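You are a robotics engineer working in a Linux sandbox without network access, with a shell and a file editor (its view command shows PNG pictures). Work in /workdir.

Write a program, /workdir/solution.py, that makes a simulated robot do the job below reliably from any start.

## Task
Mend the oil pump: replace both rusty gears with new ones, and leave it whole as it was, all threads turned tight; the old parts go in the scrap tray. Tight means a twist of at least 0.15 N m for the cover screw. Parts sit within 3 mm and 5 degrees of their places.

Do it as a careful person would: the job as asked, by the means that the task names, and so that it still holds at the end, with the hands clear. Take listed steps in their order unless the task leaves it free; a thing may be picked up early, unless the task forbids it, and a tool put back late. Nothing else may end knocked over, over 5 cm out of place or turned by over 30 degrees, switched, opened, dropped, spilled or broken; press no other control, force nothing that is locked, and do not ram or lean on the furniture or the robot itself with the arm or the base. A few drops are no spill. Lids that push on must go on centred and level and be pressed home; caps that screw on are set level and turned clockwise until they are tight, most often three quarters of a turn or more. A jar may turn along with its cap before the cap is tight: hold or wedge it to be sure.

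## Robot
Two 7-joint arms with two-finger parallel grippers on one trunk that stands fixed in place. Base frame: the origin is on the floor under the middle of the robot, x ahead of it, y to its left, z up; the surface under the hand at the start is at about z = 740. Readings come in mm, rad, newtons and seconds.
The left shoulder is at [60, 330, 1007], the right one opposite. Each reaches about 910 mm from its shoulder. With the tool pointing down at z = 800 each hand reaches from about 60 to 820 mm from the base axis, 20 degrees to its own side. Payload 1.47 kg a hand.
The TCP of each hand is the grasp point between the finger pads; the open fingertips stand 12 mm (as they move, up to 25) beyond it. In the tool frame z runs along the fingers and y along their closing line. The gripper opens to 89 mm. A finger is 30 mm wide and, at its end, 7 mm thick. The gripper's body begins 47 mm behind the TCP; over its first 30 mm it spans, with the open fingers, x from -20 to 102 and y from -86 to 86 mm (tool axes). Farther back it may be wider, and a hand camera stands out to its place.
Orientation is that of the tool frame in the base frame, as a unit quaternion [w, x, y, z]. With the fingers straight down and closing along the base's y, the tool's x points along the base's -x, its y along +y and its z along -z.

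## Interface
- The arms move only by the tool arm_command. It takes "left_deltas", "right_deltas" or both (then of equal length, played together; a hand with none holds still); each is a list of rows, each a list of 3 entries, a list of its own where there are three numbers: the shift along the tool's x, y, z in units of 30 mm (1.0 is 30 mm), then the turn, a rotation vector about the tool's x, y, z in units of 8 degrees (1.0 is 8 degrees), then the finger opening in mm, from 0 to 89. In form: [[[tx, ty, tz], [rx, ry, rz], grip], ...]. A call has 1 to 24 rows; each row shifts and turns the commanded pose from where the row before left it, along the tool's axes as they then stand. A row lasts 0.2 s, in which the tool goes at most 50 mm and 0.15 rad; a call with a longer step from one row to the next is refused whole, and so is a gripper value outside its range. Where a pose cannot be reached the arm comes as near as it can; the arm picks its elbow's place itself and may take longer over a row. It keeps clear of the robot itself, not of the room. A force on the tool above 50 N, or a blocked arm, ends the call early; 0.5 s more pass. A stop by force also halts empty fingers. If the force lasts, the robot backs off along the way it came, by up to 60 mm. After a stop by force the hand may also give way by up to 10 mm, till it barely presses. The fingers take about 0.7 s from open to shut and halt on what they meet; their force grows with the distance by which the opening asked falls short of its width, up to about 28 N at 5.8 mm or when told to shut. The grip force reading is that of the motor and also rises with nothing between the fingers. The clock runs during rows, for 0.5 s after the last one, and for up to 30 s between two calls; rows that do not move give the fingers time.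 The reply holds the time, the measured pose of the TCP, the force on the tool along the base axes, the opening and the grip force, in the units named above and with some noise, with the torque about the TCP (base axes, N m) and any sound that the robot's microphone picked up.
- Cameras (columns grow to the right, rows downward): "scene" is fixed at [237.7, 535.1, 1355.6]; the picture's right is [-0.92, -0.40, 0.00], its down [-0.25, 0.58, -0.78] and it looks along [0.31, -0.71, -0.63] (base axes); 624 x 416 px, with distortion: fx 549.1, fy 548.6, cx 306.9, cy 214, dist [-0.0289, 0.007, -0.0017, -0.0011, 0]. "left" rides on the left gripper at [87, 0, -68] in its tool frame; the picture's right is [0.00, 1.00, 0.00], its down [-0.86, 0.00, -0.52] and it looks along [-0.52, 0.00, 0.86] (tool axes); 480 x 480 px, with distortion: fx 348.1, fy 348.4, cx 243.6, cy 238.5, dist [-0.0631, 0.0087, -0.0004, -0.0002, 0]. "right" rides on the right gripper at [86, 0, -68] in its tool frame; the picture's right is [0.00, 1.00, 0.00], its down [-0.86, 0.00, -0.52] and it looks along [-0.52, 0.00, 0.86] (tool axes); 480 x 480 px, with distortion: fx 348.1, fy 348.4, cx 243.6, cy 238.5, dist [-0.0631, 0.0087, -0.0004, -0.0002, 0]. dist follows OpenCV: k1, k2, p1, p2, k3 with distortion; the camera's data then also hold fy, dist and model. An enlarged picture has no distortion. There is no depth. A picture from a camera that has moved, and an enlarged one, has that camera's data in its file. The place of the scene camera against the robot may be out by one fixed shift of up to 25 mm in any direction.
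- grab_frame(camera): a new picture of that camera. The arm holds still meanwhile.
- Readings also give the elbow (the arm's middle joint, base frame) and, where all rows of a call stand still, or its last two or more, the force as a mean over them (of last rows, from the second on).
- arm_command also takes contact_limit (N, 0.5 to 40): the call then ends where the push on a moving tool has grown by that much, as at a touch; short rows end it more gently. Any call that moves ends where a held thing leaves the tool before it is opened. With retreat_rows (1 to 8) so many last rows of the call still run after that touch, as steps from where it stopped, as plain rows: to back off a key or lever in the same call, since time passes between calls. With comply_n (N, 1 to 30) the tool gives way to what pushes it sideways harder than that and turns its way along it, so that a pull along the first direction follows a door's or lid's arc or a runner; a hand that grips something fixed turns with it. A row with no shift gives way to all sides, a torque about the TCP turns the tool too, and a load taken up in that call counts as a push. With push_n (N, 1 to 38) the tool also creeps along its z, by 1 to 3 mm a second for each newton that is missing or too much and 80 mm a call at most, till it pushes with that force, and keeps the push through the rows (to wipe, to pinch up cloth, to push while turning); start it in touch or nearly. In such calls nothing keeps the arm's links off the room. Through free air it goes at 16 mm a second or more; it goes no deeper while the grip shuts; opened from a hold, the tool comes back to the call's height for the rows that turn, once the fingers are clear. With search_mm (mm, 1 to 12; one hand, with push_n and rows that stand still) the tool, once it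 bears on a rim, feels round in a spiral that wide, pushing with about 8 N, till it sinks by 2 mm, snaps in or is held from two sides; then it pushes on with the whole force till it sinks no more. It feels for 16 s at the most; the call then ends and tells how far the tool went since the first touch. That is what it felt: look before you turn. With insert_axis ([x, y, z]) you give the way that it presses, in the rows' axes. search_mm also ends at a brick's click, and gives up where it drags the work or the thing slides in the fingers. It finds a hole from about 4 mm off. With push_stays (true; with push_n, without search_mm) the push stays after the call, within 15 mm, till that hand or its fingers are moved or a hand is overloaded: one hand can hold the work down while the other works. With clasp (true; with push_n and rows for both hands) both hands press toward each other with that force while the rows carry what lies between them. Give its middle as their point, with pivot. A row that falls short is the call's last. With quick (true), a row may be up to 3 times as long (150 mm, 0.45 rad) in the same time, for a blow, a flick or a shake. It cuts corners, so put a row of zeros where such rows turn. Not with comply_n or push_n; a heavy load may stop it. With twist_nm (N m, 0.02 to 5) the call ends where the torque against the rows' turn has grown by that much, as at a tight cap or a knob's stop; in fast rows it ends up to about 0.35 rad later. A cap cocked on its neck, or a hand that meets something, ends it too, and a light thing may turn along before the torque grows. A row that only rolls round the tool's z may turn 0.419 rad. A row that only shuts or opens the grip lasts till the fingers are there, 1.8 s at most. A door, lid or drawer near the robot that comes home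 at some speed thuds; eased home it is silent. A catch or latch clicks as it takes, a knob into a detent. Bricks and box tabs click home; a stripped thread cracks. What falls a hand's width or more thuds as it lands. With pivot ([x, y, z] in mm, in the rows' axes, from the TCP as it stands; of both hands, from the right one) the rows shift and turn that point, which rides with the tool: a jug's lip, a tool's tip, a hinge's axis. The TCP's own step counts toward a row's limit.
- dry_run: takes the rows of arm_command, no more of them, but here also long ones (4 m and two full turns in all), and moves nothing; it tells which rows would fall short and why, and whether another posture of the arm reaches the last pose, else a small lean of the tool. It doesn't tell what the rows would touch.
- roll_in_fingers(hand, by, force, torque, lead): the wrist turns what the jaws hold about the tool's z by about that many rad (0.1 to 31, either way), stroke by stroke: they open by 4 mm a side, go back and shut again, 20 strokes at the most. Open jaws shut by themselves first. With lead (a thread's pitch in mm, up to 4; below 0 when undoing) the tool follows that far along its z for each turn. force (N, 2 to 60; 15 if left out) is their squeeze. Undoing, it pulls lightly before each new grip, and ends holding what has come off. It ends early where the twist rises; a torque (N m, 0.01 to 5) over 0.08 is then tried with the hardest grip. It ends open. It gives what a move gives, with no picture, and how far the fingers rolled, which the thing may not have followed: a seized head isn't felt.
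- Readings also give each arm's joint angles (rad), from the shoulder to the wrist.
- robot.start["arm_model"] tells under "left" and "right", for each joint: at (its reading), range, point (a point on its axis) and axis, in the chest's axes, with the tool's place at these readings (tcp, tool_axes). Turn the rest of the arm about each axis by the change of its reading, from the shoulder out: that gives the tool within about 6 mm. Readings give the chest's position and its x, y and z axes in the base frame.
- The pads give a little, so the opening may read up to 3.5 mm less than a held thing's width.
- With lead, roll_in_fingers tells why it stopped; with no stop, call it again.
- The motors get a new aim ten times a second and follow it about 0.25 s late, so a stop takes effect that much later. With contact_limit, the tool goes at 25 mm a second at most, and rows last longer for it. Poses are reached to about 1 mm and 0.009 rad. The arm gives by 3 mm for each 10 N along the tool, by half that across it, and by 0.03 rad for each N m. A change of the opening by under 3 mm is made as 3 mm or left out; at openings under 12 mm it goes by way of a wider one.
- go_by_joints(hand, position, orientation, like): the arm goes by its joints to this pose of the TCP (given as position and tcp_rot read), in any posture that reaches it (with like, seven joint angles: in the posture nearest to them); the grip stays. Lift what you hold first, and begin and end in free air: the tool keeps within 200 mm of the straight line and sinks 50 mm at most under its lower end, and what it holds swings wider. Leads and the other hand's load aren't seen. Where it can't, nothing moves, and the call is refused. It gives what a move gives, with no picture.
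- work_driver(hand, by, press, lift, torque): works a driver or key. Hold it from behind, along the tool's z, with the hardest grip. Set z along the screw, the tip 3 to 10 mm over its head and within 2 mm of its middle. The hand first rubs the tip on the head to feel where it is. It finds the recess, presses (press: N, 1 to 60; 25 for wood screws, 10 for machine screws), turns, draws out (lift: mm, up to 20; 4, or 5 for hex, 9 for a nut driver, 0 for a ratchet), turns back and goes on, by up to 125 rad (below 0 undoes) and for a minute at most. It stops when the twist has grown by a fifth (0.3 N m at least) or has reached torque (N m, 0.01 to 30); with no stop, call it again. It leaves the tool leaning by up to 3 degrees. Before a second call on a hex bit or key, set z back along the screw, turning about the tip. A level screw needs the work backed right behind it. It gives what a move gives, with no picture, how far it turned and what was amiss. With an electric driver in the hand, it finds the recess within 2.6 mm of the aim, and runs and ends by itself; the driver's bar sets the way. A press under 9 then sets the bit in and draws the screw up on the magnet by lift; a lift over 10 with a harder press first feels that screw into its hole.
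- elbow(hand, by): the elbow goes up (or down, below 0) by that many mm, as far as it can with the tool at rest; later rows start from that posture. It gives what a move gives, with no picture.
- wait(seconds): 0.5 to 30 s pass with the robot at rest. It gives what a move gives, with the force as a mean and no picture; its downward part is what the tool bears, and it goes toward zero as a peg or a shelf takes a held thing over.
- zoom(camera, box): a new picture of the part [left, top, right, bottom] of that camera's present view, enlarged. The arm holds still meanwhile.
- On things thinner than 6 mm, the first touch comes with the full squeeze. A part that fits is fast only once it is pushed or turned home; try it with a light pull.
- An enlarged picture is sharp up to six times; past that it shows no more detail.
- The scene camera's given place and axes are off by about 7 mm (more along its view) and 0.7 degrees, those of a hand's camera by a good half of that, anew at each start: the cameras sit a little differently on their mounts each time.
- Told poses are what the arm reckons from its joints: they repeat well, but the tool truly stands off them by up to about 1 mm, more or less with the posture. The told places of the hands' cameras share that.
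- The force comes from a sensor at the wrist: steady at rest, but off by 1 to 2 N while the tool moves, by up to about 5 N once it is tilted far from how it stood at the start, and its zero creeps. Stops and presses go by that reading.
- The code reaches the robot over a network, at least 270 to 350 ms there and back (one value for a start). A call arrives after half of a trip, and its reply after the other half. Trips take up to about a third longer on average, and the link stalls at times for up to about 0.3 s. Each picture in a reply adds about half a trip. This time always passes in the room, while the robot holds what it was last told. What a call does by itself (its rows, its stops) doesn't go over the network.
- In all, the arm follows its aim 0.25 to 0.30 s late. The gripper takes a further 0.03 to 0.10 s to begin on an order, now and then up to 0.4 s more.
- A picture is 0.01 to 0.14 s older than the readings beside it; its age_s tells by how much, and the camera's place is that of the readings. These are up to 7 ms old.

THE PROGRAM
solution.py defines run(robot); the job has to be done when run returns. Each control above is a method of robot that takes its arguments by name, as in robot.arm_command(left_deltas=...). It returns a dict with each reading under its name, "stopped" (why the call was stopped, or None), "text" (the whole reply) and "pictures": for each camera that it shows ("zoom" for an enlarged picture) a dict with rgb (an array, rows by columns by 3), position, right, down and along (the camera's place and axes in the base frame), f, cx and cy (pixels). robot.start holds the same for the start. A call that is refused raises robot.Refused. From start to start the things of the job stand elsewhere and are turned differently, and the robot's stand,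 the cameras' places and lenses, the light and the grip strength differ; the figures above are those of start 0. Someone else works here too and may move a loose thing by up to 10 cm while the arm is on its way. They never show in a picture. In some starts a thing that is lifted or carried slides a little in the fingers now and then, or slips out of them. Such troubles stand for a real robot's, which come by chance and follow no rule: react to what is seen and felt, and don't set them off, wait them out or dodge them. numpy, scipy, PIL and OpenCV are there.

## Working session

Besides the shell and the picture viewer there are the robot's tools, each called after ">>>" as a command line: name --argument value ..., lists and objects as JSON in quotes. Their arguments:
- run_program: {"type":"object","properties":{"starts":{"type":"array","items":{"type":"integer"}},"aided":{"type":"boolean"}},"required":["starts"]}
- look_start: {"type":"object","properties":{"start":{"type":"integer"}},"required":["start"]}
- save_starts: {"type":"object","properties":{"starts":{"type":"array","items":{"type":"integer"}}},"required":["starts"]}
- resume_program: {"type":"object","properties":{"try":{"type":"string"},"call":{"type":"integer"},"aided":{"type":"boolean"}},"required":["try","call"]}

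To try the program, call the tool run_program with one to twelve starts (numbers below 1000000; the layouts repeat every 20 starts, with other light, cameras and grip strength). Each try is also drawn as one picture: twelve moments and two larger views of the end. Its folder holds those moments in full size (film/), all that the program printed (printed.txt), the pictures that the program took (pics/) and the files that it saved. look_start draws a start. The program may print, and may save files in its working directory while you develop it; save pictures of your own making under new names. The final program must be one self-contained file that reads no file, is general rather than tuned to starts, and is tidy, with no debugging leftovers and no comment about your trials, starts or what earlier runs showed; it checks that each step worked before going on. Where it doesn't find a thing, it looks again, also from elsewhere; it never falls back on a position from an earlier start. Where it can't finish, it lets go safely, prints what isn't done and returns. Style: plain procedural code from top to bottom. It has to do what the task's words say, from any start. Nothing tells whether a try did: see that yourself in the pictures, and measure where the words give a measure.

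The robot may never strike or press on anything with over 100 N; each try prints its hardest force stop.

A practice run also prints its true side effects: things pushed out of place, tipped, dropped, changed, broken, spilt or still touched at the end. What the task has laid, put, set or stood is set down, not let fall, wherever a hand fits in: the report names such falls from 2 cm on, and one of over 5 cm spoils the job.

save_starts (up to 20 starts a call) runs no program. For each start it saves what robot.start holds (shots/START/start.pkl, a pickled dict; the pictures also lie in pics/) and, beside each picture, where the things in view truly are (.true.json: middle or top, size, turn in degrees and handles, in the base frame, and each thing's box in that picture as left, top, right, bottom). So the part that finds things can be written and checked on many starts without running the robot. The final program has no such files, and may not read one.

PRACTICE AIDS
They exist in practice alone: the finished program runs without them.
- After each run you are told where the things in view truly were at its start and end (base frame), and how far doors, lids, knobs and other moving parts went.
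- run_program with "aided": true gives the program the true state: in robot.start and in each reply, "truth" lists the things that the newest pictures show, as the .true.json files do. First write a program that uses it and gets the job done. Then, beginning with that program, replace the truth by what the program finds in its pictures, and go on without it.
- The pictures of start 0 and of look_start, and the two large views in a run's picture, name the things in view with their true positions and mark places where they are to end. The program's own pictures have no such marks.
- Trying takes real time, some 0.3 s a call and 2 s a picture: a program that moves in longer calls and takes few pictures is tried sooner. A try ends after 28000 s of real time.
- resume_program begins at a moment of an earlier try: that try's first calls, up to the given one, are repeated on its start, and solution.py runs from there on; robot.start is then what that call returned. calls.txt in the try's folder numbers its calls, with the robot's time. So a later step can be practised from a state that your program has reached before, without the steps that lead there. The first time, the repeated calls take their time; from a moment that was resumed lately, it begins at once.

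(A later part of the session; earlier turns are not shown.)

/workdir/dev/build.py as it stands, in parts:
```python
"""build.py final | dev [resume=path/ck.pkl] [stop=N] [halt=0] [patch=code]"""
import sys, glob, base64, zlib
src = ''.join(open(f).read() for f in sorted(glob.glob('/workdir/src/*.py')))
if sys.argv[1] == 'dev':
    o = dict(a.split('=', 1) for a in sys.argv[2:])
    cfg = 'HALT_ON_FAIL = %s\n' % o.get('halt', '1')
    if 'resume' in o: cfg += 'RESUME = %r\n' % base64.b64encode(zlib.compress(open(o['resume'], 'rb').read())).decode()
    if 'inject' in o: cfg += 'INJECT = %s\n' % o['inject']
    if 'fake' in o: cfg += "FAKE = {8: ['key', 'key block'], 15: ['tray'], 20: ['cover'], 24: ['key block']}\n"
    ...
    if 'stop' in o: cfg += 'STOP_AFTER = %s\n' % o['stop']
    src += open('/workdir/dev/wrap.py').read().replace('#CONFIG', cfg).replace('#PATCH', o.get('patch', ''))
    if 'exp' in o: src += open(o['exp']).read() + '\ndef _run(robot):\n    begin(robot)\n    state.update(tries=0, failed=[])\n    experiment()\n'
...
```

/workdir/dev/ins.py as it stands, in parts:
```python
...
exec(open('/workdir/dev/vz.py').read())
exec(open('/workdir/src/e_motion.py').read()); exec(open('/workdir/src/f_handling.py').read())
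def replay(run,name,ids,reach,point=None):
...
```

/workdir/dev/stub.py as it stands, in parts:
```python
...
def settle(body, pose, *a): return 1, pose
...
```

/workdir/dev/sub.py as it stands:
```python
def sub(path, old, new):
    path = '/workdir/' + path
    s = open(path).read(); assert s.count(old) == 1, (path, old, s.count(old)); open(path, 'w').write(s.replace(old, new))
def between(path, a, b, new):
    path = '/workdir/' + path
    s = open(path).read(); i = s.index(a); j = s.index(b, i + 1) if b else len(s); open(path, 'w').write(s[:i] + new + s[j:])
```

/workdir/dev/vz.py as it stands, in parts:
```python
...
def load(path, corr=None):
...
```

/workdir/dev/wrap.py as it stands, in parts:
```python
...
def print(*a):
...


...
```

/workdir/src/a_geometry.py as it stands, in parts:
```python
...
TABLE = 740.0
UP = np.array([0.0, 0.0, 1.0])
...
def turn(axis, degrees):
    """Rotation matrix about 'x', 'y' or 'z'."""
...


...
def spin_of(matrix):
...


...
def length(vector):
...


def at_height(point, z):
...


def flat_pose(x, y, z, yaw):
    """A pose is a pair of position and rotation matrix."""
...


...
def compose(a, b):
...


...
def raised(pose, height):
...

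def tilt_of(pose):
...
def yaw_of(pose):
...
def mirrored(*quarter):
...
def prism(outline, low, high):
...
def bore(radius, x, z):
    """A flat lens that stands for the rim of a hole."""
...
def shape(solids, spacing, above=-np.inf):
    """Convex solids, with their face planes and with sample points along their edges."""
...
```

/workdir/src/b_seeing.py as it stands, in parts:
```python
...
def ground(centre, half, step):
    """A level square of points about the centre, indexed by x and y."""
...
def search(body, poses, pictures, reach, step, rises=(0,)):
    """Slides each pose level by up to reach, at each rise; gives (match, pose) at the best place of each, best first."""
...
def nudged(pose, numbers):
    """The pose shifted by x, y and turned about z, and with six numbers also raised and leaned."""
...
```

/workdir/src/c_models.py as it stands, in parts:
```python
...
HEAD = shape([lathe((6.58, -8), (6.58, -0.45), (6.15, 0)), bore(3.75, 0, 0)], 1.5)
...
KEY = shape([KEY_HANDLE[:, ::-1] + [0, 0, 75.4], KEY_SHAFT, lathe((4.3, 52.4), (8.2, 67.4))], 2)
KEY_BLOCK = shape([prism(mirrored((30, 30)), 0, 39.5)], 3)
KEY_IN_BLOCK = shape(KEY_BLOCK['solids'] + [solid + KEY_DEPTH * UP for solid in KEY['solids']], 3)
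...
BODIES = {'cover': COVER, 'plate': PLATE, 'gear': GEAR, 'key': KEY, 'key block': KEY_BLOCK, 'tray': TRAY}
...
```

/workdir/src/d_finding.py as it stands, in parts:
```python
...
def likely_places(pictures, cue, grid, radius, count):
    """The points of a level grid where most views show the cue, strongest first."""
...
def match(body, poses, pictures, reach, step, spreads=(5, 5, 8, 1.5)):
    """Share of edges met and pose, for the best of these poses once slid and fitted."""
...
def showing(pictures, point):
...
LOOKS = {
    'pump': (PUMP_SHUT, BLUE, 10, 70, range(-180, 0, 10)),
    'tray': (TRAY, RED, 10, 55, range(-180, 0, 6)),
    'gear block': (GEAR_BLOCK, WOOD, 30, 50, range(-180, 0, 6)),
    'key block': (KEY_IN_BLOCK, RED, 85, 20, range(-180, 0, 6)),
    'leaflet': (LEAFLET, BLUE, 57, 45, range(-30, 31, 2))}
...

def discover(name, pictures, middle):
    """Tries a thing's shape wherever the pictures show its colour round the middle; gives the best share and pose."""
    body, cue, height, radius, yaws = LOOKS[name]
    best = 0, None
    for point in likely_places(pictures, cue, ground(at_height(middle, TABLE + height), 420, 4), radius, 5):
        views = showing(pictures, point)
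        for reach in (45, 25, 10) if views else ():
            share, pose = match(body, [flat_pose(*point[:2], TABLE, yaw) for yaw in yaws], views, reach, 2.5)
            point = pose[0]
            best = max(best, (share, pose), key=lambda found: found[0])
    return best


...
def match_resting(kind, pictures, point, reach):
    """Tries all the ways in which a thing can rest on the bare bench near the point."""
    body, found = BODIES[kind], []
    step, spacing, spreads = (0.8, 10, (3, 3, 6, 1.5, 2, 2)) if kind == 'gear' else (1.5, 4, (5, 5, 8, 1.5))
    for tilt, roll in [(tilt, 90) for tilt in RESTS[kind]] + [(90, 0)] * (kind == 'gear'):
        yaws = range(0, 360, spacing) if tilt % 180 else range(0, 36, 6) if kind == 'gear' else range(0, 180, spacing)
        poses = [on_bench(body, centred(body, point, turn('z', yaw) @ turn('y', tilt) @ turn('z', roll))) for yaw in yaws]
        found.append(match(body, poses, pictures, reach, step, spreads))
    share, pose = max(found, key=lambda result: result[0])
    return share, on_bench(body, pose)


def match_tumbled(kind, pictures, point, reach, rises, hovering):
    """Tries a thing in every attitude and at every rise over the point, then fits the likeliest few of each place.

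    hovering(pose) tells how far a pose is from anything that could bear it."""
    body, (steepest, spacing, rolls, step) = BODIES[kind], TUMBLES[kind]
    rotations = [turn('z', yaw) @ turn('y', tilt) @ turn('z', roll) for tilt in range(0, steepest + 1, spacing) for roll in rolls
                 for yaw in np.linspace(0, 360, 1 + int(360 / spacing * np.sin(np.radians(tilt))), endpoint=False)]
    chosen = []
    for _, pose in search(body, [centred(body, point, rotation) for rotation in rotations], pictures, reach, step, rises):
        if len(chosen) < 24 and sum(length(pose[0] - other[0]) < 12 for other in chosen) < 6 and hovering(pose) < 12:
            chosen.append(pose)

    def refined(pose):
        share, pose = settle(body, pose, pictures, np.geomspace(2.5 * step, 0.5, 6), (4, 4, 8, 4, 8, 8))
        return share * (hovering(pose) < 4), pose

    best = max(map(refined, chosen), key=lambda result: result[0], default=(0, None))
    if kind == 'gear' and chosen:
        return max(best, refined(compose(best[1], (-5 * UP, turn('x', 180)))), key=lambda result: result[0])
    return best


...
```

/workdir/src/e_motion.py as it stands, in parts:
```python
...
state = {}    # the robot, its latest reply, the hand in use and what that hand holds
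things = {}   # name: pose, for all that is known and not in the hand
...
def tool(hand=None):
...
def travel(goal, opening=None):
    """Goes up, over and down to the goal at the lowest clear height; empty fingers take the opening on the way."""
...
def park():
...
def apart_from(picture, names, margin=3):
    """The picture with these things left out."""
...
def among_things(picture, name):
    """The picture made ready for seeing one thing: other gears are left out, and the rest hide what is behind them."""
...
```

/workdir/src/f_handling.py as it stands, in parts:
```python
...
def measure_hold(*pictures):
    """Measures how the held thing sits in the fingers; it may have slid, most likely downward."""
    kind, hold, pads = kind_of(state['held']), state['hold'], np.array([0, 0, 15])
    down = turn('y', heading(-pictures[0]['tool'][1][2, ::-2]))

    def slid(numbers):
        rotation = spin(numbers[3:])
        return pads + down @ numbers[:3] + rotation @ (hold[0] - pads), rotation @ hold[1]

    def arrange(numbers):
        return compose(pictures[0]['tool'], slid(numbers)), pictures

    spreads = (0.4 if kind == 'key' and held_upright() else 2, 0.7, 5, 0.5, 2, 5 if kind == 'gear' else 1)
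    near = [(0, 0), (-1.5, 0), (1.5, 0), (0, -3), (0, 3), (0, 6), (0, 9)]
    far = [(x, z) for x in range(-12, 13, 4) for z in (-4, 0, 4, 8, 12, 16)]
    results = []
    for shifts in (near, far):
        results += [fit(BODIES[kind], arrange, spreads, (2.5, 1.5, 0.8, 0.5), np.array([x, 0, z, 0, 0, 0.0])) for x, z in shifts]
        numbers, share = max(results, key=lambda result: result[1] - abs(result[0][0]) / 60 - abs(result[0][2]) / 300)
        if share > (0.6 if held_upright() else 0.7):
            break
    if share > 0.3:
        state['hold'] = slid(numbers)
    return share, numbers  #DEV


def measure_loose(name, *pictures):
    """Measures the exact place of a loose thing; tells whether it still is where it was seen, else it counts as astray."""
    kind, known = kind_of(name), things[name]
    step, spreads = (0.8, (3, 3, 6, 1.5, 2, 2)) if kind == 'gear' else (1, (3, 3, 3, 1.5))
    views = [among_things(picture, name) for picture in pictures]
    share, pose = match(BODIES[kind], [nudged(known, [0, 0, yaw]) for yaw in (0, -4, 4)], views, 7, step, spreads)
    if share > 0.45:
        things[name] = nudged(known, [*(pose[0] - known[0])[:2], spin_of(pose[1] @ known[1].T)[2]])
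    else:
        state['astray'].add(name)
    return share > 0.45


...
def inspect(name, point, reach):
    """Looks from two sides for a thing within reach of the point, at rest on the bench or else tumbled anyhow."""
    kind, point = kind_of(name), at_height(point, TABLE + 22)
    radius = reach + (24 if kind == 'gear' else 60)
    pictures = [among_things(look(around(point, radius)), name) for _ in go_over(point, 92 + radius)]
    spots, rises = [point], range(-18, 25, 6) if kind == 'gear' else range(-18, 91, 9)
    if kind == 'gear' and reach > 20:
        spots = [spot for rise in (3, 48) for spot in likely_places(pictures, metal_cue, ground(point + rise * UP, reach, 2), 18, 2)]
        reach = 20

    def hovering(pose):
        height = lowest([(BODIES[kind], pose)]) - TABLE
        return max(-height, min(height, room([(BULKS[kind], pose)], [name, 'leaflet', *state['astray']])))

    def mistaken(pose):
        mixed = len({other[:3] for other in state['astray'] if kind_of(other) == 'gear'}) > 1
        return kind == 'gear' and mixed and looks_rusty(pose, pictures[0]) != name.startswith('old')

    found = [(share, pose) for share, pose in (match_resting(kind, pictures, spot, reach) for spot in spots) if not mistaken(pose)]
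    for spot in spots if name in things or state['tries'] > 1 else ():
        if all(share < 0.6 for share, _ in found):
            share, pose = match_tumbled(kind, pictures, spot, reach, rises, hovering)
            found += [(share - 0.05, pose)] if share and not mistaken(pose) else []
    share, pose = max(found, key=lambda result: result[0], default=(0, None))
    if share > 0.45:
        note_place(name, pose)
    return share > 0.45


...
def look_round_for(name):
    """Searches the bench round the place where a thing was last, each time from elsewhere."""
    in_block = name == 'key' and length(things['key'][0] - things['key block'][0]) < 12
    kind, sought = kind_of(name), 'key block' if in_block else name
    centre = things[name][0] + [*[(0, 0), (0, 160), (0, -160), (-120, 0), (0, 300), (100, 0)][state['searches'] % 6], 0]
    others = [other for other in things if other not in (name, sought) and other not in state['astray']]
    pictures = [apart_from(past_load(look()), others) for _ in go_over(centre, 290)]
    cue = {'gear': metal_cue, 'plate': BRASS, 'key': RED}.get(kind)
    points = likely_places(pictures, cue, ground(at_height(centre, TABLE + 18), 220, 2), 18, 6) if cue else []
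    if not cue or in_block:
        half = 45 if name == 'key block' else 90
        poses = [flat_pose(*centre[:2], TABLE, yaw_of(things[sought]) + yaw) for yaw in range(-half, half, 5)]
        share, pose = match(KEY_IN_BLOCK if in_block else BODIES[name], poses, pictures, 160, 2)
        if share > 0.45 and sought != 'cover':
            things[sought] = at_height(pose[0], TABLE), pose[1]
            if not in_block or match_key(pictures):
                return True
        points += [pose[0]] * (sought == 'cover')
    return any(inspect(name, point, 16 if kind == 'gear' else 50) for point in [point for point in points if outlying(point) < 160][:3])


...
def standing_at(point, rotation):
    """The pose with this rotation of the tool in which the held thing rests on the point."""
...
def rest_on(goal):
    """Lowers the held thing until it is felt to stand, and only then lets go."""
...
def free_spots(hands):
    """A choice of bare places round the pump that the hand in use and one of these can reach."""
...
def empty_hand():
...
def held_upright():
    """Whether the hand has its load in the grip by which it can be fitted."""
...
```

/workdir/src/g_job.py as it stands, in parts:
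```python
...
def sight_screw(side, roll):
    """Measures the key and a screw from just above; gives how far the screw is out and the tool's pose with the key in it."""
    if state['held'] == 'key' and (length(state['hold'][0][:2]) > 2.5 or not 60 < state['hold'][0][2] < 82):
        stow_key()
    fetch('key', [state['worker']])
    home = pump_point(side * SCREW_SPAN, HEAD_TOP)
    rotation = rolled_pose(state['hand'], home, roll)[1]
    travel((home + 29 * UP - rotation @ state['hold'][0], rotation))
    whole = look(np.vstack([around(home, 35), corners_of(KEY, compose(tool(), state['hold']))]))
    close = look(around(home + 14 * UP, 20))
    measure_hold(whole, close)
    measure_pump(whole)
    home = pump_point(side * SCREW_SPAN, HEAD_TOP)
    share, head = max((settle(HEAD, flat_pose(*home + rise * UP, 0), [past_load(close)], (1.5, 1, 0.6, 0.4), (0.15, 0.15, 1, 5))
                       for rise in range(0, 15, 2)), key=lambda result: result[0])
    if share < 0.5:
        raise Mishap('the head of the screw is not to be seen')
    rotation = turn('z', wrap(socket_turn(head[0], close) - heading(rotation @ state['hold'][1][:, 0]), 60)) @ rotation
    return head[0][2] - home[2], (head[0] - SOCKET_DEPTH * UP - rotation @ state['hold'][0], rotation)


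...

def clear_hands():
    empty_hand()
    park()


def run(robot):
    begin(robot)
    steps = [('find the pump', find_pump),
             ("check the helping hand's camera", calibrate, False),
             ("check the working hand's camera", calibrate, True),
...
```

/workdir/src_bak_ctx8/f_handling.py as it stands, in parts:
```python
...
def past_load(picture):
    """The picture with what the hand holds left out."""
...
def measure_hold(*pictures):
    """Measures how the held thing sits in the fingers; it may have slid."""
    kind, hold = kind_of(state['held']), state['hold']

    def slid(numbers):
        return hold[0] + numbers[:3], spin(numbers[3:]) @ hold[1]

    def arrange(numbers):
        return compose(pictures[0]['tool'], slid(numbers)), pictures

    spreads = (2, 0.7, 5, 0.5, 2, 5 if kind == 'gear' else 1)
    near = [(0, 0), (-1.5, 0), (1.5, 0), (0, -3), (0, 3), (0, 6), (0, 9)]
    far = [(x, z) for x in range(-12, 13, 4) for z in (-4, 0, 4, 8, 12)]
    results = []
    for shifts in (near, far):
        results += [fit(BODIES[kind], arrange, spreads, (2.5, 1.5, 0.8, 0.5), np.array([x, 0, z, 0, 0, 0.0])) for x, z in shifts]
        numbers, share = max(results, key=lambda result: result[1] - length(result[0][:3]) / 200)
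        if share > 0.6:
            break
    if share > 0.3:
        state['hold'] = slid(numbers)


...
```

```bash
cd /workdir && cat > /tmp/k3.py <<'E'
import pickle,numpy as np
np.set_printoptions(suppress=True,precision=2,linewidth=200)
R=pickle.load(open('/tmp/k2_0.pkl','rb'))+pickle.load(open('/tmp/k2_1.pkl','rb'))
for n in (2,1):
    Q=[r for r in R if len(r['ids'])==n]
    print('pics',n,len(Q))
    for sx in (0.4,1,2):
        e=np.array([r[sx][3]-r['truth'] for r in Q]); tip=np.array([r[sx][2] for r in Q]); pad=np.array([r[sx][1] for r in Q])
        print(' ',sx,'centre err median',np.median(e,0),'mad',1.48*np.median(abs(e-np.median(e,0)),0),'tip x med %.2f sd %.2f'%(np.median(tip[:,0]),1.48*np.median(abs(tip[:,0]-np.median(tip[:,0])))),'share %.3f'%np.mean([r[sx][0] for r in Q]))
    for r in Q:
        if abs(r[0.4][2][0]-r[2][2][0])>0.6 or abs(r[1][3][0]-r['truth'][0])>1.2: print('   ',r['run'],r['ids'],'truth',r['truth'],*['| %.2f tip %s c %s'%(r[s][0],r[s][2][::2],r[s][3][::2]) for s in (0.4,1,2)])
E
python3 /tmp/k3.py
```

```text
pics 2 143
  0.4 centre err median [ 0.09 -0.06 -0.01] mad [0.47 0.45 0.39] tip x med 0.12 sd 0.49 share 0.790
  1 centre err median [ 0.11 -0.06 -0.01] mad [0.42 0.44 0.41] tip x med 0.15 sd 0.51 share 0.791
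  2 centre err median [ 0.13 -0.06 -0.02] mad [0.43 0.44 0.41] tip x med 0.17 sd 0.51 share 0.791
    034_start88 [18, 19] truth [-1.23  0.36 27.2 ] | 0.76 tip [ 0.8  69.17] c [ 0.57 26.87] | 0.76 tip [ 0.83 69.16] c [ 0.59 26.86] | 0.76 tip [ 0.84 69.15] c [ 0.6  26.85]
    034_start88 [20, 21] truth [-0.88  0.12 27.5 ] | 0.78 tip [ 0.7  68.99] c [ 0.57 26.7 ] | 0.78 tip [ 0.72 68.98] c [ 0.59 26.69] | 0.78 tip [ 0.72 68.98] c [ 0.59 26.68]
    034_start88 [24, 25] truth [-0.88  0.3  26.69] | 0.81 tip [ 0.43 69.03] c [ 0.39 26.73] | 0.81 tip [ 0.34 69.07] c [ 0.32 26.77] | 0.81 tip [ 0.33 69.08] c [ 0.31 26.78]
    034_start88 [67, 68] truth [ 2.17  1.14 27.2 ] | 0.80 tip [ 0.27 69.02] c [ 0.43 26.72] | 0.80 tip [ 0.42 68.94] c [ 0.56 26.64] | 0.80 tip [ 0.46 68.92] c [ 0.59 26.62]
    034_start88 [69, 70] truth [ 2.13  0.99 27.01] | 0.82 tip [ 0.27 69.07] c [ 0.47 26.77] | 0.82 tip [ 0.29 69.05] c [ 0.49 26.76] | 0.82 tip [ 0.3  69.05] c [ 0.49 26.75]
    034_start88 [71, 72] truth [ 2.16  0.33 27.29] | 0.84 tip [ 0.38 69.12] c [ 0.49 26.82] | 0.84 tip [ 0.38 69.12] c [ 0.5  26.82] | 0.84 tip [ 0.38 69.12] c [ 0.5  26.82]
    035_start97 [24, 25] truth [-1.36  0.24 26.61] | 0.87 tip [ 0.43 68.44] c [ 0.1  26.14] | 0.87 tip [ 0.36 68.47] c [ 0.05 26.17] | 0.87 tip [ 0.35 68.48] c [ 0.04 26.18]
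    039_start104 [35, 36] truth [ 6.35  0.34 23.89] | 0.55 tip [ 0.73 66.45] c [ 0.41 24.15] | 0.57 tip [ 2.71 65.68] c [ 1.77 23.39] | 0.63 tip [ 7.39 67.96] c [ 5.28 25.71]
    039_start94 [92, 93] truth [-0.97 -0.59 27.2 ] | 0.68 tip [ 0.78 69.65] c [ 0.79 27.35] | 0.68 tip [ 0.79 69.65] c [ 0.79 27.35] | 0.68 tip [ 0.79 69.65] c [ 0.8  27.35]
    039_start94 [94, 95] truth [-1.17 -0.38 27.4 ] | 0.69 tip [ 0.52 69.87] c [ 0.62 27.57] | 0.70 tip [ 0.42 69.92] c [ 0.54 27.62] | 0.70 tip [ 0.41 69.93] c [ 0.52 27.63]
    039_start99 [33, 34] truth [-1.17  0.14 33.5 ] | 0.81 tip [ 2.96 74.37] c [ 0.91 32.12] | 0.83 tip [ 0.52 75.38] c [-0.82 33.1 ] | 0.83 tip [ 0.35 75.48] c [-0.96 33.2 ]
    034_start80 [44, 45] truth [-1.4   0.37 31.7 ] | 0.79 tip [-0.51 74.38] c [-0.05 32.08] | 0.79 tip [-0.53 74.39] c [-0.07 32.09] | 0.79 tip [-0.53 74.39] c [-0.07 32.1 ]
    034_start86 [34, 35] truth [-1.17  0.66 25.4 ] | 0.82 tip [-0.01 67.12] c [ 0.11 24.82] | 0.82 tip [ 0.02 67.11] c [ 0.13 24.81] | 0.83 tip [ 0.02 67.1 ] c [ 0.14 24.8 ]
pics 1 55
  0.4 centre err median [ 0.18 -0.05  0.  ] mad [0.56 0.43 0.51] tip x med 0.23 sd 0.45 share 0.751
  1 centre err median [ 0.15 -0.05 -0.02] mad [0.54 0.43 0.4 ] tip x med 0.21 sd 0.46 share 0.772
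  2 centre err median [ 0.14 -0.05 -0.04] mad [0.5  0.43 0.43] tip x med 0.22 sd 0.46 share 0.775
    034_start88 [75] truth [ 1.69 -0.79 27.11] | 0.71 tip [ 0.27 69.07] c [ 0.44 26.77] | 0.71 tip [ 0.3  69.05] c [ 0.47 26.75] | 0.72 tip [ 0.31 69.05] c [ 0.47 26.75]
    039_start104 [37] truth [ 6.01 -0.51 24.76] | 0.53 tip [ 4.31 69.37] c [ 1.3  27.18] | 0.68 tip [10.24 66.84] c [ 5.29 24.83] | 0.71 tip [11.15 66.42] c [ 6.02 24.43]
    039_start104 [38] truth [ 5.94  0.57 23.94] | 0.55 tip [ 4.51 69.26] c [ 1.45 27.07] | 0.67 tip [10.08 66.88] c [ 5.17 24.86] | 0.71 tip [11.11 66.41] c [ 6.   24.42]
    039_start104 [39] truth [ 6.25  0.03 24.11] | 0.54 tip [ 4.85 69.11] c [ 1.67 26.93] | 0.68 tip [10.06 66.87] c [ 5.16 24.86] | 0.71 tip [11.1  66.41] c [ 6.   24.42]
    039_start104 [40] truth [ 6.06  0.27 23.95] | 0.55 tip [ 4.98 69.04] c [ 1.78 26.86] | 0.68 tip [10.56 66.66] c [ 5.51 24.66] | 0.71 tip [11.24 66.34] c [ 6.07 24.35]
    039_start104 [41] truth [ 5.96 -0.19 24.21] | 0.53 tip [ 6.6  68.37] c [ 2.41 26.28] | 0.68 tip [10.35 66.75] c [ 5.4  24.74] | 0.70 tip [11.12 66.4 ] c [ 6.03 24.41]
    039_start104 [42] truth [ 6.47  0.02 24.08] | 0.56 tip [ 6.75 68.31] c [ 2.52 26.22] | 0.70 tip [10.68 66.62] c [ 5.64 24.62] | 0.72 tip [11.26 66.34] c [ 6.1  24.36]
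    039_start104 [43] truth [ 6.28 -0.45 24.68] | 0.54 tip [ 7.07 68.13] c [ 2.72 26.06] | 0.70 tip [10.78 66.54] c [ 5.69 24.55] | 0.71 tip [11.31 66.28] c [ 6.13 24.3 ]
    039_start104 [44] truth [ 6.42  0.27 23.99] | 0.56 tip [ 7.31 68.04] c [ 2.91 25.97] | 0.70 tip [10.83 66.52] c [ 5.73 24.53] | 0.71 tip [11.33 66.28] c [ 6.15 24.3 ]
    039_start94 [96] truth [-0.82 -0.41 27.7 ] | 0.71 tip [ 0.4  69.91] c [ 0.55 27.61] | 0.71 tip [ 0.35 69.93] c [ 0.52 27.63] | 0.71 tip [ 0.34 69.93] c [ 0.51 27.63]
    039_start94 [101] truth [-0.9   0.13 27.7 ] | 0.71 tip [ 0.41 69.93] c [ 0.56 27.63] | 0.71 tip [ 0.41 69.93] c [ 0.56 27.63] | 0.71 tip [ 0.41 69.93] c [ 0.56 27.63]
    039_start99 [35] truth [-1.39 -0.13 32.89] | 0.62 tip [ 2.48 74.22] c [ 0.62 31.96] | 0.65 tip [ 0.88 74.87] c [-0.54 32.6 ] | 0.65 tip [ 0.49 75.02] c [-0.82 32.74]
```

```bash
cd /workdir && awk '/== step 8/,/== step 9/' runs/039_start96/log.txt | grep -v truth | cut -c1-170 | head -60; awk '/== step 8/,/== step 9/' runs/039_start94/log.txt | grep -v truth | cut -c1-170 | head -40
```

```text
 106.2 #54 == step 8 take_key () real 148
 106.2 #54    FAKE ['key', 'key block'] 95
 112.8 #57    measure_loose key KEY pic [17] share 0.22 [228.5, -177.4, 744.7] yaw -84.4 tilt 0.0 n   0.0s
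 112.8 #57    measure_loose key False
Setback: the key is no longer where it was.
 123.0 #63    measure_loose key block KEY_BLOCK pic [18, 19] share 0.28 [215.0, -193.8, 745.9] yaw -90.5 tilt 0.0 n   0.0s
 123.0 #63    measure_loose key block False
 142.1 #75    match_resting key KEY pic [22, 23] share 0.19 [404.7, -129.1, 745.7] yaw -76.8 tilt 90.0 n   0.4s
 142.1 #75    match_tumbled key KEY pic [22, 23] share 0.74 [310.4, -148.5, 745.8] yaw 103.4 tilt 0.2 n   93.4s
Setback: the key is not to be seen.
 191.2 #87    match_resting key KEY pic [26, 27] share 0.20 [446.0, -82.3, 747.1] yaw -4.0 tilt 90.0 n   1.1s
 191.2 #87    match_tumbled key KEY pic [26, 27] share 0.36 [443.6, -127.2, 756.2] yaw -170.2 tilt 89.4 n   138.6s
 240.4 #99    match_resting key KEY pic [30, 31] share 0.21 [405.4, -131.5, 752.4] yaw -78.6 tilt 90.0 n   0.4s
 240.4 #99    match_tumbled key KEY pic [30, 31] share 0.62 [310.4, -145.9, 746.0] yaw -76.7 tilt 0.4 n   87.3s
Setback: the key is not to be seen.
 290.0 #111    match_resting key KEY pic [34, 35] share 0.11 [433.4, 98.8, 751.4] yaw 149.1 tilt 90.0 n   0.6s
 290.0 #111    match_tumbled key KEY pic [34, 35] share 0.32 [473.4, 157.9, 785.0] yaw 128.0 tilt 100.1 n   121.3s
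Setback: the key is not to be seen.
 351.8 #129    match_resting key KEY pic [40, 41] share 0.23 [167.9, -228.2, 749.0] yaw 87.5 tilt 90.0 n   0.5s
 351.8 #129    match_tumbled key KEY pic [40, 41] share 0.36 [250.6, -208.1, 741.2] yaw -63.1 tilt 57.2 n   106.6s
Setback: the key is not to be seen.
Setback: the key is not to be seen.
 429.7 #159    match_resting key KEY pic [50, 51] share 0.29 [445.7, -82.6, 749.0] yaw -2.0 tilt 90.0 n   0.6s
 429.7 #159    match_tumbled key KEY pic [50, 51] share 0.34 [525.9, -42.6, 817.9] yaw 77.5 tilt 135.8 n   116.9s
 469.0 #165    match_key  KEY pic [52, 53] share 0.81 [310.7, -148.6, 744.6] yaw -76.6 tilt 0.0 n   0.1s
 483.1 #174    measure_loose key KEY pic [56] share 0.78 [310.6, -148.5, 745.8] yaw -76.6 tilt 0.0 n   0.0s
 490.3 #177    take key by right opening 40 w 15.7 lean 0 hold [-0.4 -0.  69. ]
 490.3 #177 == step 9 undo_screw (-1,) real 1280
 144.1 #72 == step 8 take_key () real 194
 144.1 #72    FAKE ['key', 'key block'] 86
 157.2 #77    measure_loose key KEY pic [21] share 0.14 [227.9, -42.6, 745.6] yaw -107.3 tilt 0.0 n   0.0s
 157.2 #77    measure_loose key False
Setback: the key is no longer where it was.
 173.3 #87    measure_loose key block KEY_BLOCK pic [22, 23] share 0.20 [238.5, -49.7, 739.8] yaw -111.0 tilt 0.0 n   0.2s
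 173.3 #87    measure_loose key block False
 198.9 #104    match_resting key KEY pic [26, 27] share 0.19 [346.7, -100.3, 752.9] yaw 167.9 tilt 90.0 n   0.9s
 198.9 #104    match_tumbled key KEY pic [26, 27] share 0.80 [317.0, -69.3, 746.3] yaw -102.9 tilt 0.4 n   110.1s
Setback: the key is not to be seen.
 251.8 #118    match_resting key KEY pic [30, 31] share 0.22 [445.0, 70.0, 749.2] yaw -2.4 tilt 90.0 n   0.5s
 251.8 #118    match_tumbled key KEY pic [30, 31] share 0.34 [426.9, 167.3, 746.6] yaw 33.6 tilt 6.2 n   120.2s
 305.4 #132    match_resting key KEY pic [34, 35] share 0.20 [332.5, -38.4, 747.8] yaw -13.5 tilt 90.0 n   0.4s
 305.4 #132    match_tumbled key KEY pic [34, 35] share 0.40 [361.8, -77.6, 760.1] yaw -102.9 tilt 37.3 n   91.8s
Setback: the key is not to be seen.
 357.7 #146    match_resting key KEY pic [38, 39] share 0.22 [399.7, 291.7, 748.4] yaw -56.2 tilt 90.0 n   0.6s
 357.7 #146    match_tumbled key KEY pic [38, 39] share 0.36 [431.6, 293.2, 813.2] yaw 106.3 tilt 133.4 n   109.8s
 401.5 #154    match_key  KEY pic [40, 41] share 0.62 [317.7, -68.8, 744.0] yaw -102.7 tilt 0.0 n   0.1s
 415.6 #163    measure_loose key KEY pic [44] share 0.86 [316.6, -69.9, 745.8] yaw -102.9 tilt 0.0 n   0.0s
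 425.4 #168    take key by left opening 40 w 15.6 lean 0 hold [-1.1 -0.  69.8]
 425.4 #168 == step 9 undo_screw (-1,) real 958
```

```bash
cd /workdir && cp -r src src_bak_ctx9 && cat > /tmp/e1.py <<'E'
import sys; sys.path.insert(0,'/workdir/dev')
from sub import sub, between
sub('src/c_models.py', "KEY_BLOCK = shape([prism(mirrored((30, 30)), 0, 39.5)], 3)", "KEY_BLOCK = shape([prism(mirrored((30, 30)), 0, 39.5), bore(4, 0, 39.5)], 3)")
sub('src/d_finding.py', '''def discover(name, pictures, middle):
    """Tries a thing's shape wherever the pictures show its colour round the middle; gives the best share and pose."""
    body, cue, height, radius, yaws = LOOKS[name]
    best = 0, None
    for point in likely_places(pictures, cue, ground(at_height(middle, TABLE + height), 420, 4), radius, 5):
        views = showing(pictures, point)
        for reach in (45, 25, 10) if views else ():
            share, pose = match(body, [flat_pose(*point[:2], TABLE, yaw) for yaw in yaws], views, reach, 2.5)
            point = pose[0]
            best = max(best, (share, pose), key=lambda found: found[0])
    return best
''', '''def best_of(found):
    """The pair of share and pose that has the highest share."""
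    return max(found, key=lambda result: result[0], default=(0, None))


def home_in(body, yaws, pictures, point, reach):
    """Matches an upright body within reach of the point, and twice more from the place found, where its view is truer."""
    found = []
    for reach in (reach, 25, 10):
        found.append(match(body, [flat_pose(*point[:2], TABLE, yaw) for yaw in yaws], pictures, reach, 2.5))
        point = found[-1][1][0]
    return best_of(found)


def discover(name, pictures, middle):
    """Tries a thing's shape wherever the pictures show its colour round the middle."""
    body, cue, height, radius, yaws = LOOKS[name]
    points = likely_places(pictures, cue, ground(at_height(middle, TABLE + height), 420, 4), radius, 5)
    return best_of(home_in(body, yaws, showing(pictures, point), point, 45) for point in points if showing(pictures, point))
''')
sub('src/d_finding.py', "share, pose = max(found, key=lambda result: result[0])\n    return share, on_bench", "share, pose = best_of(found)\n    return share, on_bench")
sub('src/d_finding.py', "best = max(map(refined, chosen), key=lambda result: result[0], default=(0, None))", "best = best_of(map(refined, chosen))")
sub('src/d_finding.py', "return max(best, refined(compose(best[1], (-5 * UP, turn('x', 180)))), key=lambda result: result[0])", "return best_of([best, refined(compose(best[1], (-5 * UP, turn('x', 180))))])")
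sub('src/f_handling.py', "share, pose = max(found, key=lambda result: result[0], default=(0, None))", "share, pose = best_of(found)")
sub('src/g_job.py', """    share, head = max((settle(HEAD, flat_pose(*home + rise * UP, 0), [past_load(close)], (1.5, 1, 0.6, 0.4), (0.15, 0.15, 1, 5))
                       for rise in range(0, 15, 2)), key=lambda result: result[0])
""", """    share, head = best_of(settle(HEAD, flat_pose(*home + rise * UP, 0), [past_load(close)], (1.5, 1, 0.6, 0.4), (0.15, 0.15, 1, 5))
                          for rise in range(0, 15, 2))
""")
sub('src/f_handling.py', "spreads = (0.4 if kind == 'key' and held_upright() else 2, 0.7, 5, 0.5, 2, 5 if kind == 'gear' else 1)", "spreads = (2, 0.7, 5, 0.5, 2, 5 if kind == 'gear' else 1)")
sub('src/f_handling.py', """    step, spreads = (0.8, (3, 3, 6, 1.5, 2, 2)) if kind == 'gear' else (1, (3, 3, 3, 1.5))
    views = [among_things(picture, name) for picture in pictures]
    share, pose = match(BODIES[kind], [nudged(known, [0, 0, yaw]) for yaw in (0, -4, 4)], views, 7, step, spreads)
""", """    reach, step, spreads = (7, 0.8, (3, 3, 6, 1.5, 2, 2)) if kind == 'gear' else (18, 1, (3, 3, 3, 1.5))
    views = [among_things(picture, name) for picture in pictures]
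    share, pose = match(BODIES[kind], [nudged(known, [0, 0, yaw]) for yaw in (0, -4, 4)], views, reach, step, spreads)
""")
sub('src/f_handling.py', """    if not cue or in_block:
        half = 45 if name == 'key block' else 90
        poses = [flat_pose(*centre[:2], TABLE, yaw_of(things[sought]) + yaw) for yaw in range(-half, half, 5)]
        share, pose = match(KEY_IN_BLOCK if in_block else BODIES[name], poses, pictures, 160, 2)
        if share > 0.45 and sought != 'cover':
""", """    if not cue or in_block:
        yaws = yaw_of(things[sought]) + np.arange(-90, 90, 5)
        share, pose = discover(sought, pictures, centre) if in_block else home_in(BODIES[name], yaws, pictures, centre, 160)
        if share > 0.5 and sought != 'cover':
""")
sub('src/g_job.py', '''def clear_hands():
    empty_hand()
    park()
''', '''def clear_hands():
    """Puts down what a hand still holds, if need be just as it is held, and moves the hand aside."""
    if state['held'] and state['tries'] > 1:
        goal = standing_at(free_spots([state['hand']])[state['tries'] - 2], tool()[1])
        travel(raised(goal, 30))
        rest_on(goal)
    empty_hand()
    park()
''')
E
python3 /tmp/e1.py && cat > /tmp/k4.py <<'E'
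import glob,pickle,re,time,sys
for f in sorted(glob.glob('/workdir/src/*.py')): exec(open(f).read())
def ldp(s, i):
    p = pickle.load(open(f'/workdir/runs/{s}/p{i:03d}.pkl', 'rb')); p['image'] = p['image'].astype(np.float32) / 160; p['open'] = p['open'].astype(np.float32); return p
np.set_printoptions(suppress=True,precision=1)
for rd in sorted(glob.glob('/workdir/runs/039_*')):
    run=rd.split('/')[-1]; L=open(rd+'/log.txt').read().split('\n')
    for k,l in enumerate(L):
        m=re.search(r'Setback: the (key|key block|tray|cover) is no longer',l)
        if not m: continue
        name=m.group(1)
        last=[int(re.search(r'pic \[(\d+)',x).group(1)) for x in L[:k] if 'measure_loose' in x and 'pic [' in x][-1]
        pics=[ldp(run,last+3),ldp(run,last+4)]
        things.clear(); things.update(pics[0]['things']); state.update(held=pics[0]['held'],hold=pics[0]['hold'])
        sought='key block' if name=='key' else name
        others=[o for o in things if o not in (name,sought)]
        pics=[apart_from(past_load(p),others) for p in pics]
        c=things[name][0]; t=time.time()
        yaws = yaw_of(things[sought]) + np.arange(-90, 90, 5)
        s,p=discover(sought,pics,c) if name=='key' else home_in(BODIES[name],yaws,pics,c,160)
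        tr=[t for q in pics for t in q['truth'] if 'centre' in t and t['name']=={'tray':'scrap tray','cover':'pump cover'}.get(sought,sought)]
        print(run,name,'%.2f'%s,p[0],'%.0f'%yaw_of(p),'err',p[0][:2]-tr[0]['centre'][:2] if tr else None,'%.1fs'%(time.time()-t))
E
python3 /tmp/k4.py
```

```text
039_start102 key 0.84 [ 532.4 -266.9  739.3] -119 err [-0.6  0.1] 0.6s
039_start102 tray 0.67 [585.4 147.5 740.4] -46 err [-1.6 -0.5] 0.5s
039_start102 key block 0.90 [ 531.9 -267.5  739.1] 151 err [-0.1 -0.5] 0.3s
039_start104 key 0.82 [410.  -63.4 738.4] -102 err [ 1.  -0.4] 0.4s
039_start104 tray 0.77 [467.5 259.  740. ] -119 err [ 0.5 -0. ] 0.6s
039_start104 cover 0.88 [626.5 290.2 737.9] -120 err [0.5 0.2] 0.4s
039_start104 key block 0.87 [410.2 -59.9 738. ] 168 err [0.2 0.1] 0.3s
039_start107 key 0.83 [ 436.9 -229.3  738.5] -85 err [-0.1 -0.3] 0.4s
039_start107 tray 0.74 [500.  161.8 740.1] -55 err [ 0.  -0.2] 0.5s
039_start107 cover 0.84 [452.6  -6.1 738. ] -90 err [ 0.6 -0.1] 0.4s
039_start107 key block 0.89 [ 437.8 -228.9  738.7] -85 err [0.8 0.1] 0.3s
039_start94 key 0.82 [316.4 -70.1 739. ] -103 err [0.4 0.9] 0.4s
039_start94 tray 0.64 [413.5 251.1 740. ] -148 err [-1.5  0.1] 0.6s
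039_start94 cover 0.76 [588.3 276.8 738.5] -60 err [-1.7  0.8] 0.4s
039_start94 key block 0.80 [315.4 -67.  738.6] -103 err [-0.6  1. ] 0.4s
039_start95 key 0.84 [503.5 -83.4 738.4] -93 err [ 0.5 -0.4] 0.4s
039_start95 tray 0.70 [697.5 214.3 739.7] -61 err [-0.5  0.3] 0.5s
039_start95 cover 0.84 [530.9 238.4 738.3] -60 err [-0.1  0.4] 0.4s
039_start95 key block 0.90 [504.2 -82.1 738.3] -93 err [ 0.2 -0.1] 0.4s
039_start96 key 0.80 [ 311.1 -148.9  738.7] -77 err [1.1 0.1] 0.6s
039_start96 tray 0.73 [491.   88.7 739.5] -117 err [-0.   0.7] 0.6s
039_start96 cover 0.81 [ 394.1 -251.5  738.6] -90 err [0.1 0.5] 0.4s
039_start96 key block 0.80 [ 310.2 -150.6  738. ] -166 err [ 0.2 -0.6] 0.3s
039_start98 key 0.85 [ 367.5 -282.3  739.5] -79 err [0.5 0.7] 0.4s
039_start98 cover 0.83 [612.9  84.  738.6] -60 err [-0.1  0. ] 0.4s
039_start98 key block 0.90 [ 366.9 -281.6  739.7] -169 err [0.9 0.4] 0.4s
039_start99 key 0.77 [ 457.3 -203.6  739.9] -82 err [-0.7 -0.6] 0.6s
039_start99 tray 0.68 [619.3 201.8 740.2] -103 err [-0.7 -0.2] 0.6s
039_start99 cover 0.79 [480.   78.1 738.7] -60 err [-0.   0.1] 0.4s
039_start99 key block 0.86 [ 458.1 -206.1  737.8] -82 err [ 0.1 -0.1] 0.3s
```

```bash
cd /workdir && cat > /tmp/k5.py <<'E'
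import glob,pickle,re,time,sys,os,collections
for f in sorted(glob.glob('/workdir/src/*.py')): exec(open(f).read())
def ldp(s, i):
    p = pickle.load(open(f'/workdir/runs/{s}/p{i:03d}.pkl', 'rb')); p['image'] = p['image'].astype(np.float32) / 160; p['open'] = p['open'].astype(np.float32); return p
np.set_printoptions(suppress=True,precision=1)
S=collections.defaultdict(list)
_m=match
def match(*a,**k):
    r=_m(*a,**k); state['last']=r; return r
for rd in sorted(glob.glob('/workdir/runs/03[2-9]_*')):
    run=rd.split('/')[-1]
    if not os.path.exists(rd+'/log.txt'): continue
    for l in open(rd+'/log.txt'):
        m=re.search(r'measure_loose (key|key block|tray|cover|plate) [A-Z_]+ pic \[([\d, ]+)\] share ([\d.]+) \[([-\d., ]+)\]',l)
        if not m: continue
        name=m.group(1); pics=[ldp(run,int(i)) for i in m.group(2).split(',')]
        things.clear(); things.update(pics[0]['things']); state.update(held=pics[0]['held'],hold=pics[0]['hold'],astray=set())
        if name not in things: continue
        measure_loose(name,*pics); s,p=state['last']; old=np.array([float(x) for x in m.group(4).split(',')]); so=float(m.group(3))
        tr=[t for q in pics for t in q['truth'] or [] if 'centre' in t and t['name']=={'tray':'scrap tray','cover':'pump cover','key':'hex key','plate':'wear plate'}.get(name,name)]
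        e=length(p[0][:2]-tr[0]['centre'][:2]) if tr else -1
        S[name].append((round(s,2),e))
        if (s>0.45 and (e>2.2 or e<0)) or (s>0.45)!=(so>0.45) or (0.38<s<0.55): print(run,name,m.group(2),'share %.2f was %.2f'%(s,so),'err %.1f'%e,'moved %.1f'%length(p[0]-old),'tilt %.0f'%tilt_of(p))
for n,v in S.items():
    g=sorted(s for s,e in v if 0<=e<2.2); b=sorted(s for s,e in v if not 0<=e<2.2)
    print(n,'good',len(g),np.array(g[:5]).tolist(),np.median(g),'bad',np.array(b[-5:]).tolist())
E
python3 /tmp/k5.py
```

```text
033_start61 key 30 share 0.72 was 0.47 err 42.3 moved 3.2 tilt 89
033_start61 key 32 share 0.62 was 0.38 err 41.2 moved 2.0 tilt 84
033_start61 key 37 share 0.79 was 0.47 err 41.4 moved 0.2 tilt 90
033_start61 key 49 share 0.89 was 0.64 err 42.1 moved 3.7 tilt 90
033_start61 key 51 share 0.77 was 0.46 err 42.0 moved 0.6 tilt 89
033_start61 key 63 share 0.79 was 0.58 err 42.0 moved 1.6 tilt 88
033_start61 key 65 share 0.62 was 0.42 err 41.0 moved 2.2 tilt 84
033_start61 key 70 share 0.69 was 0.39 err 41.1 moved 1.6 tilt 87
033_start61 key 75 share 0.73 was 0.44 err 41.4 moved 1.4 tilt 88
033_start62 key 25 share 0.79 was 0.57 err 42.1 moved 0.5 tilt 89
033_start64 key 30 share 0.72 was 0.45 err 41.9 moved 2.8 tilt 90
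033_start64 key 35 share 0.63 was 0.40 err 41.5 moved 2.8 tilt 86
033_start67 key 24 share 0.90 was 0.70 err 42.9 moved 2.7 tilt 90
033_start67 key 26 share 0.76 was 0.60 err 42.0 moved 3.3 tilt 86
034_start86 key 42 share 0.83 was 0.83 err 42.7 moved 0.0 tilt 90
034_start88 key 28 share 0.69 was 0.69 err 43.6 moved 0.0 tilt 90
034_start88 key 30 share 0.84 was 0.84 err 43.4 moved 0.0 tilt 90
039_start102 tray 62 share 0.53 was 0.53 err 0.9 moved 0.1 tilt 0
039_start104 key 34 share 0.78 was 0.78 err 11.4 moved 0.1 tilt 7
039_start107 tray 55 share 0.45 was 0.45 err 1.0 moved 0.1 tilt 0
key good 44 [0.63, 0.69, 0.71, 0.73, 0.73] 0.8 bad [0.79, 0.83, 0.84, 0.89, 0.9]
key block good 63 [0.68, 0.7, 0.71, 0.71, 0.72] 0.79 bad [0.22, 0.22, 0.22, 0.23, 0.29]
plate good 41 [0.68, 0.69, 0.7, 0.7, 0.71] 0.75 bad [0.12]
tray good 47 [0.45, 0.53, 0.56, 0.57, 0.58] 0.67 bad [0.06, 0.09, 0.1, 0.11, 0.2]
cover good 33 [0.66, 0.66, 0.66, 0.67, 0.68] 0.74 bad [0.08, 0.1, 0.15, 0.17, 0.24]
```

```bash
cd /workdir && cat > /tmp/e2.py <<'E'
import sys; sys.path.insert(0,'/workdir/dev')
from sub import sub, between
sub('src/f_handling.py', """    if share > 0.45:
        things[name] = nudged(known, [*(pose[0] - known[0])[:2], spin_of(pose[1] @ known[1].T)[2]])
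    else:
        state['astray'].add(name)
    return share > 0.45
""", """    if share < (0.33 if kind == 'tray' else 0.45):
        state['astray'].add(name)
        return False
    things[name] = nudged(known, [*(pose[0] - known[0])[:2], spin_of(pose[1] @ known[1].T)[2]])
    return True
""")
sub('src/f_handling.py', "    return share, numbers  #DEV\n", "")
E
python3 /tmp/e2.py && cat dev/stub.py | head -70; grep -n "DEV" src/*.py
```

```text
# kinematic stub: tests planning and flow on the 20 layouts without pictures
import sys, glob, time, pickle, types
sys.path.insert(0, '/workdir/dev'); from lay import lay
exec(''.join(open(f).read() for f in sorted(glob.glob('/workdir/src/*.py'))))
np.set_printoptions(suppress=True, precision=1)
class Refused(Exception): pass
class Stub:
    Refused = Refused
    def __init__(s, n):
        s.start = pickle.load(open(f'/workdir/shots/{n}/start.pkl', 'rb')); s.t = 0; s.calls = 0; s.minroom = []
        s.pose = {h: (np.array(s.start[h + '_position']), Rotation.from_quat(np.roll(s.start[h + '_tcp_rot'], -1)).as_matrix()) for h in HANDS}
        s.j7 = {h: s.start[h + '_joint angles'][6] for h in HANDS}; s.w = {h: 89 for h in HANDS}; s.obj = 0
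    def reply(s, stopped=None):
        r = dict(time_s=s.t, stopped=stopped, text=''); s.calls += 1; s.t += 0.85
        for h in HANDS:
            r[h + '_position'] = s.pose[h][0].tolist(); r[h + '_tcp_rot'] = np.roll(Rotation.from_matrix(s.pose[h][1]).as_quat(), 1).tolist()
            r[h + '_width'] = s.w[h]; r[h + '_joint angles'] = [0] * 6 + [s.j7[h]]; r[h + '_wrist_torque'] = [0, 0, 0]; r[h + '_ft_force'] = [0, 0, 0]
        return r
    def wait(s, seconds): return s.reply()
    def elbow(s, **k): return s.reply()
    def arm_command(s, left_deltas=None, right_deltas=None, **k):
        h = 'left' if left_deltas else 'right'; rows = left_deltas or right_deltas
        assert 1 <= len(rows) <= 24
        for t, w, g in rows:
            t, w = np.array(t) * 30, np.array(w) * 8
            assert length(t) <= 50, t
            assert length(w) <= (24 if length(t) + length(w[:2]) == 0 else 8.59), w
            r0 = arm_state(h, s.pose[h])[1]
            s.pose[h] = compose(s.pose[h], (t, spin(w))); s.t += max(0.2, length(t) / 25 if 'contact_limit' in k else 0)
            spare, r1 = arm_state(h, s.pose[h]); s.j7[h] += OUTWARD[h] * np.radians(wrap(r1 - r0))
            if spare < 0: print('   !! reach', spare, s.pose[h][0])
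            if abs(s.j7[h]) > 3.4: print('   !! j7', s.j7[h], r1)
            s.w[h] = max(g, s.obj) if g == 0 else g
        return s.reply()
def look(points=None): state['robot'].t += 1.2
measure_pump = measure_hold = confirm = lambda *a: None
def resting_gear(point, tilt, yaw): return on_bench(GEAR, (point, turn('z', yaw) @ turn('y', tilt) @ turn('z', 18)))
def inspect(name, point, reach=0):
    [0 for _ in go_over(point, 132)]
    p = things[name]; t = min(RESTS['gear'], key=lambda r: abs(r - tilt_of(p)))
    things[name] = resting_gear(at_height(p[0], TABLE), t, heading(p[1][:, 2])); return True
def seek(name): state['astray'].discard(name); print('   dragged', name)
_take = take
def take(name, choice):
    if choice:
        state['robot'].obj = choice[3]
        if V: print('   take', name, choice[0], 'tilt %.0f' % tilt_of(things[name]), 'open', choice[2], 'lean %.0f' % (180 - tilt_of(choice[1])), 'room %.1f' % room(moving_bulks(choice[1], choice[2]), (name, 'pump') if name in fitted else (name,)), 'spare %.0f' % arm_state(choice[0], choice[1])[0])
    _take(name, choice)
def rest_on(goal):
    move(goal)
    if V: print('   put', state['held'], np.round((goal[0] - things['pump'][0])[:2]), 'lean %.0f' % (180 - tilt_of(goal)), 'room %.1f' % room(moving_bulks(goal, state['release'])), 'tilt %.0f' % tilt_of(compose(goal, state['hold'])))
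    let_go()
def press_home(goal, *a): move(goal)
def settle(body, pose, *a): return 1, pose
def seated_gear(p, side): return 1, flat_pose(0, 0, 0, 0)
def undo_screw(side):
    fetch('key', [state['worker']])
    top = pump_point(side * SCREW_SPAN, 94); rotation = rolled_pose(state['hand'], top, 60)[1]
    travel((top + 18 * UP - rotation @ state['hold'][0], rotation))
    if V: print('   screw spare %.1f' % arm_state(state['hand'], tool())[0])
tighten_screw = undo_screw
def calibrate(worker): use(state['worker'] if worker else next(hand for hand in HANDS if hand != state['worker']))
def discover(name, pics, m): return 1, W[name]
def find_things(): things.update({k: v for k, v in W.items() if 'new' not in k}); state['key yaw'] = yaw_of(things['key'])
def find_new_gear(name): things[name] = W[name]; inspect(name, W[name][0])
V = int(sys.argv[1]); rng = np.random.default_rng(int(sys.argv[2]))
for n in map(int, sys.argv[3:] or range(20)):
    L = lay(n); W = {}; g = 0; rng = np.random.default_rng(100 * int(sys.argv[2]) + n)
    for t in L:
        nm = {'pump cover': 'pump', 'hex key': 'key', 'key block': 'key block', 'gear block': 'gear block', 'scrap tray': 'tray'}.get(t['name'])
```

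```bash
cd /workdir && (timeout 280 python3 dev/stub.py 0 1 0 1 2 3 4 5 6 7 8 9 > /tmp/s1.txt 2>&1 & timeout 280 python3 dev/stub.py 0 1 10 11 12 13 14 15 16 17 18 19 > /tmp/s2.txt 2>&1; wait); cat /tmp/s1.txt /tmp/s2.txt | cut -c1-160 | tail -50; python3 dev/build.py dev
```

```text
layout 0 The pump is mended.
     sim 336 calls 135 cpu 13
layout 1 The pump is mended.
     sim 234 calls 97 cpu 7
layout 2 The pump is mended.
     sim 302 calls 118 cpu 9
layout 3 The pump is mended.
     sim 235 calls 97 cpu 7
layout 4 The pump is mended.
     sim 245 calls 104 cpu 8
layout 5    dragged new gear 1
   dragged new gear 1
   dragged new gear 1
The pump is mended.
     sim 396 calls 159 cpu 18
layout 6 The pump is mended.
     sim 357 calls 141 cpu 13
layout 7 The pump is mended.
     sim 280 calls 118 cpu 10
layout 8 The pump is mended.
     sim 233 calls 92 cpu 7
layout 9 The pump is mended.
     sim 237 calls 97 cpu 8
layout 10 The pump is mended.
     sim 254 calls 100 cpu 8
layout 11 The pump is mended.
     sim 320 calls 128 cpu 10
layout 12 The pump is mended.
     sim 208 calls 88 cpu 5
layout 13 The pump is mended.
     sim 287 calls 119 cpu 9
layout 14 The pump is mended.
     sim 227 calls 98 cpu 7
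layout 15 The pump is mended.
     sim 290 calls 117 cpu 9
layout 16 The pump is mended.
     sim 219 calls 91 cpu 7
layout 17 The pump is mended.
     sim 219 calls 91 cpu 6
layout 18 The pump is mended.
     sim 290 calls 124 cpu 11
layout 19 The pump is mended.
     sim 229 calls 93 cpu 6
1940 lines
```

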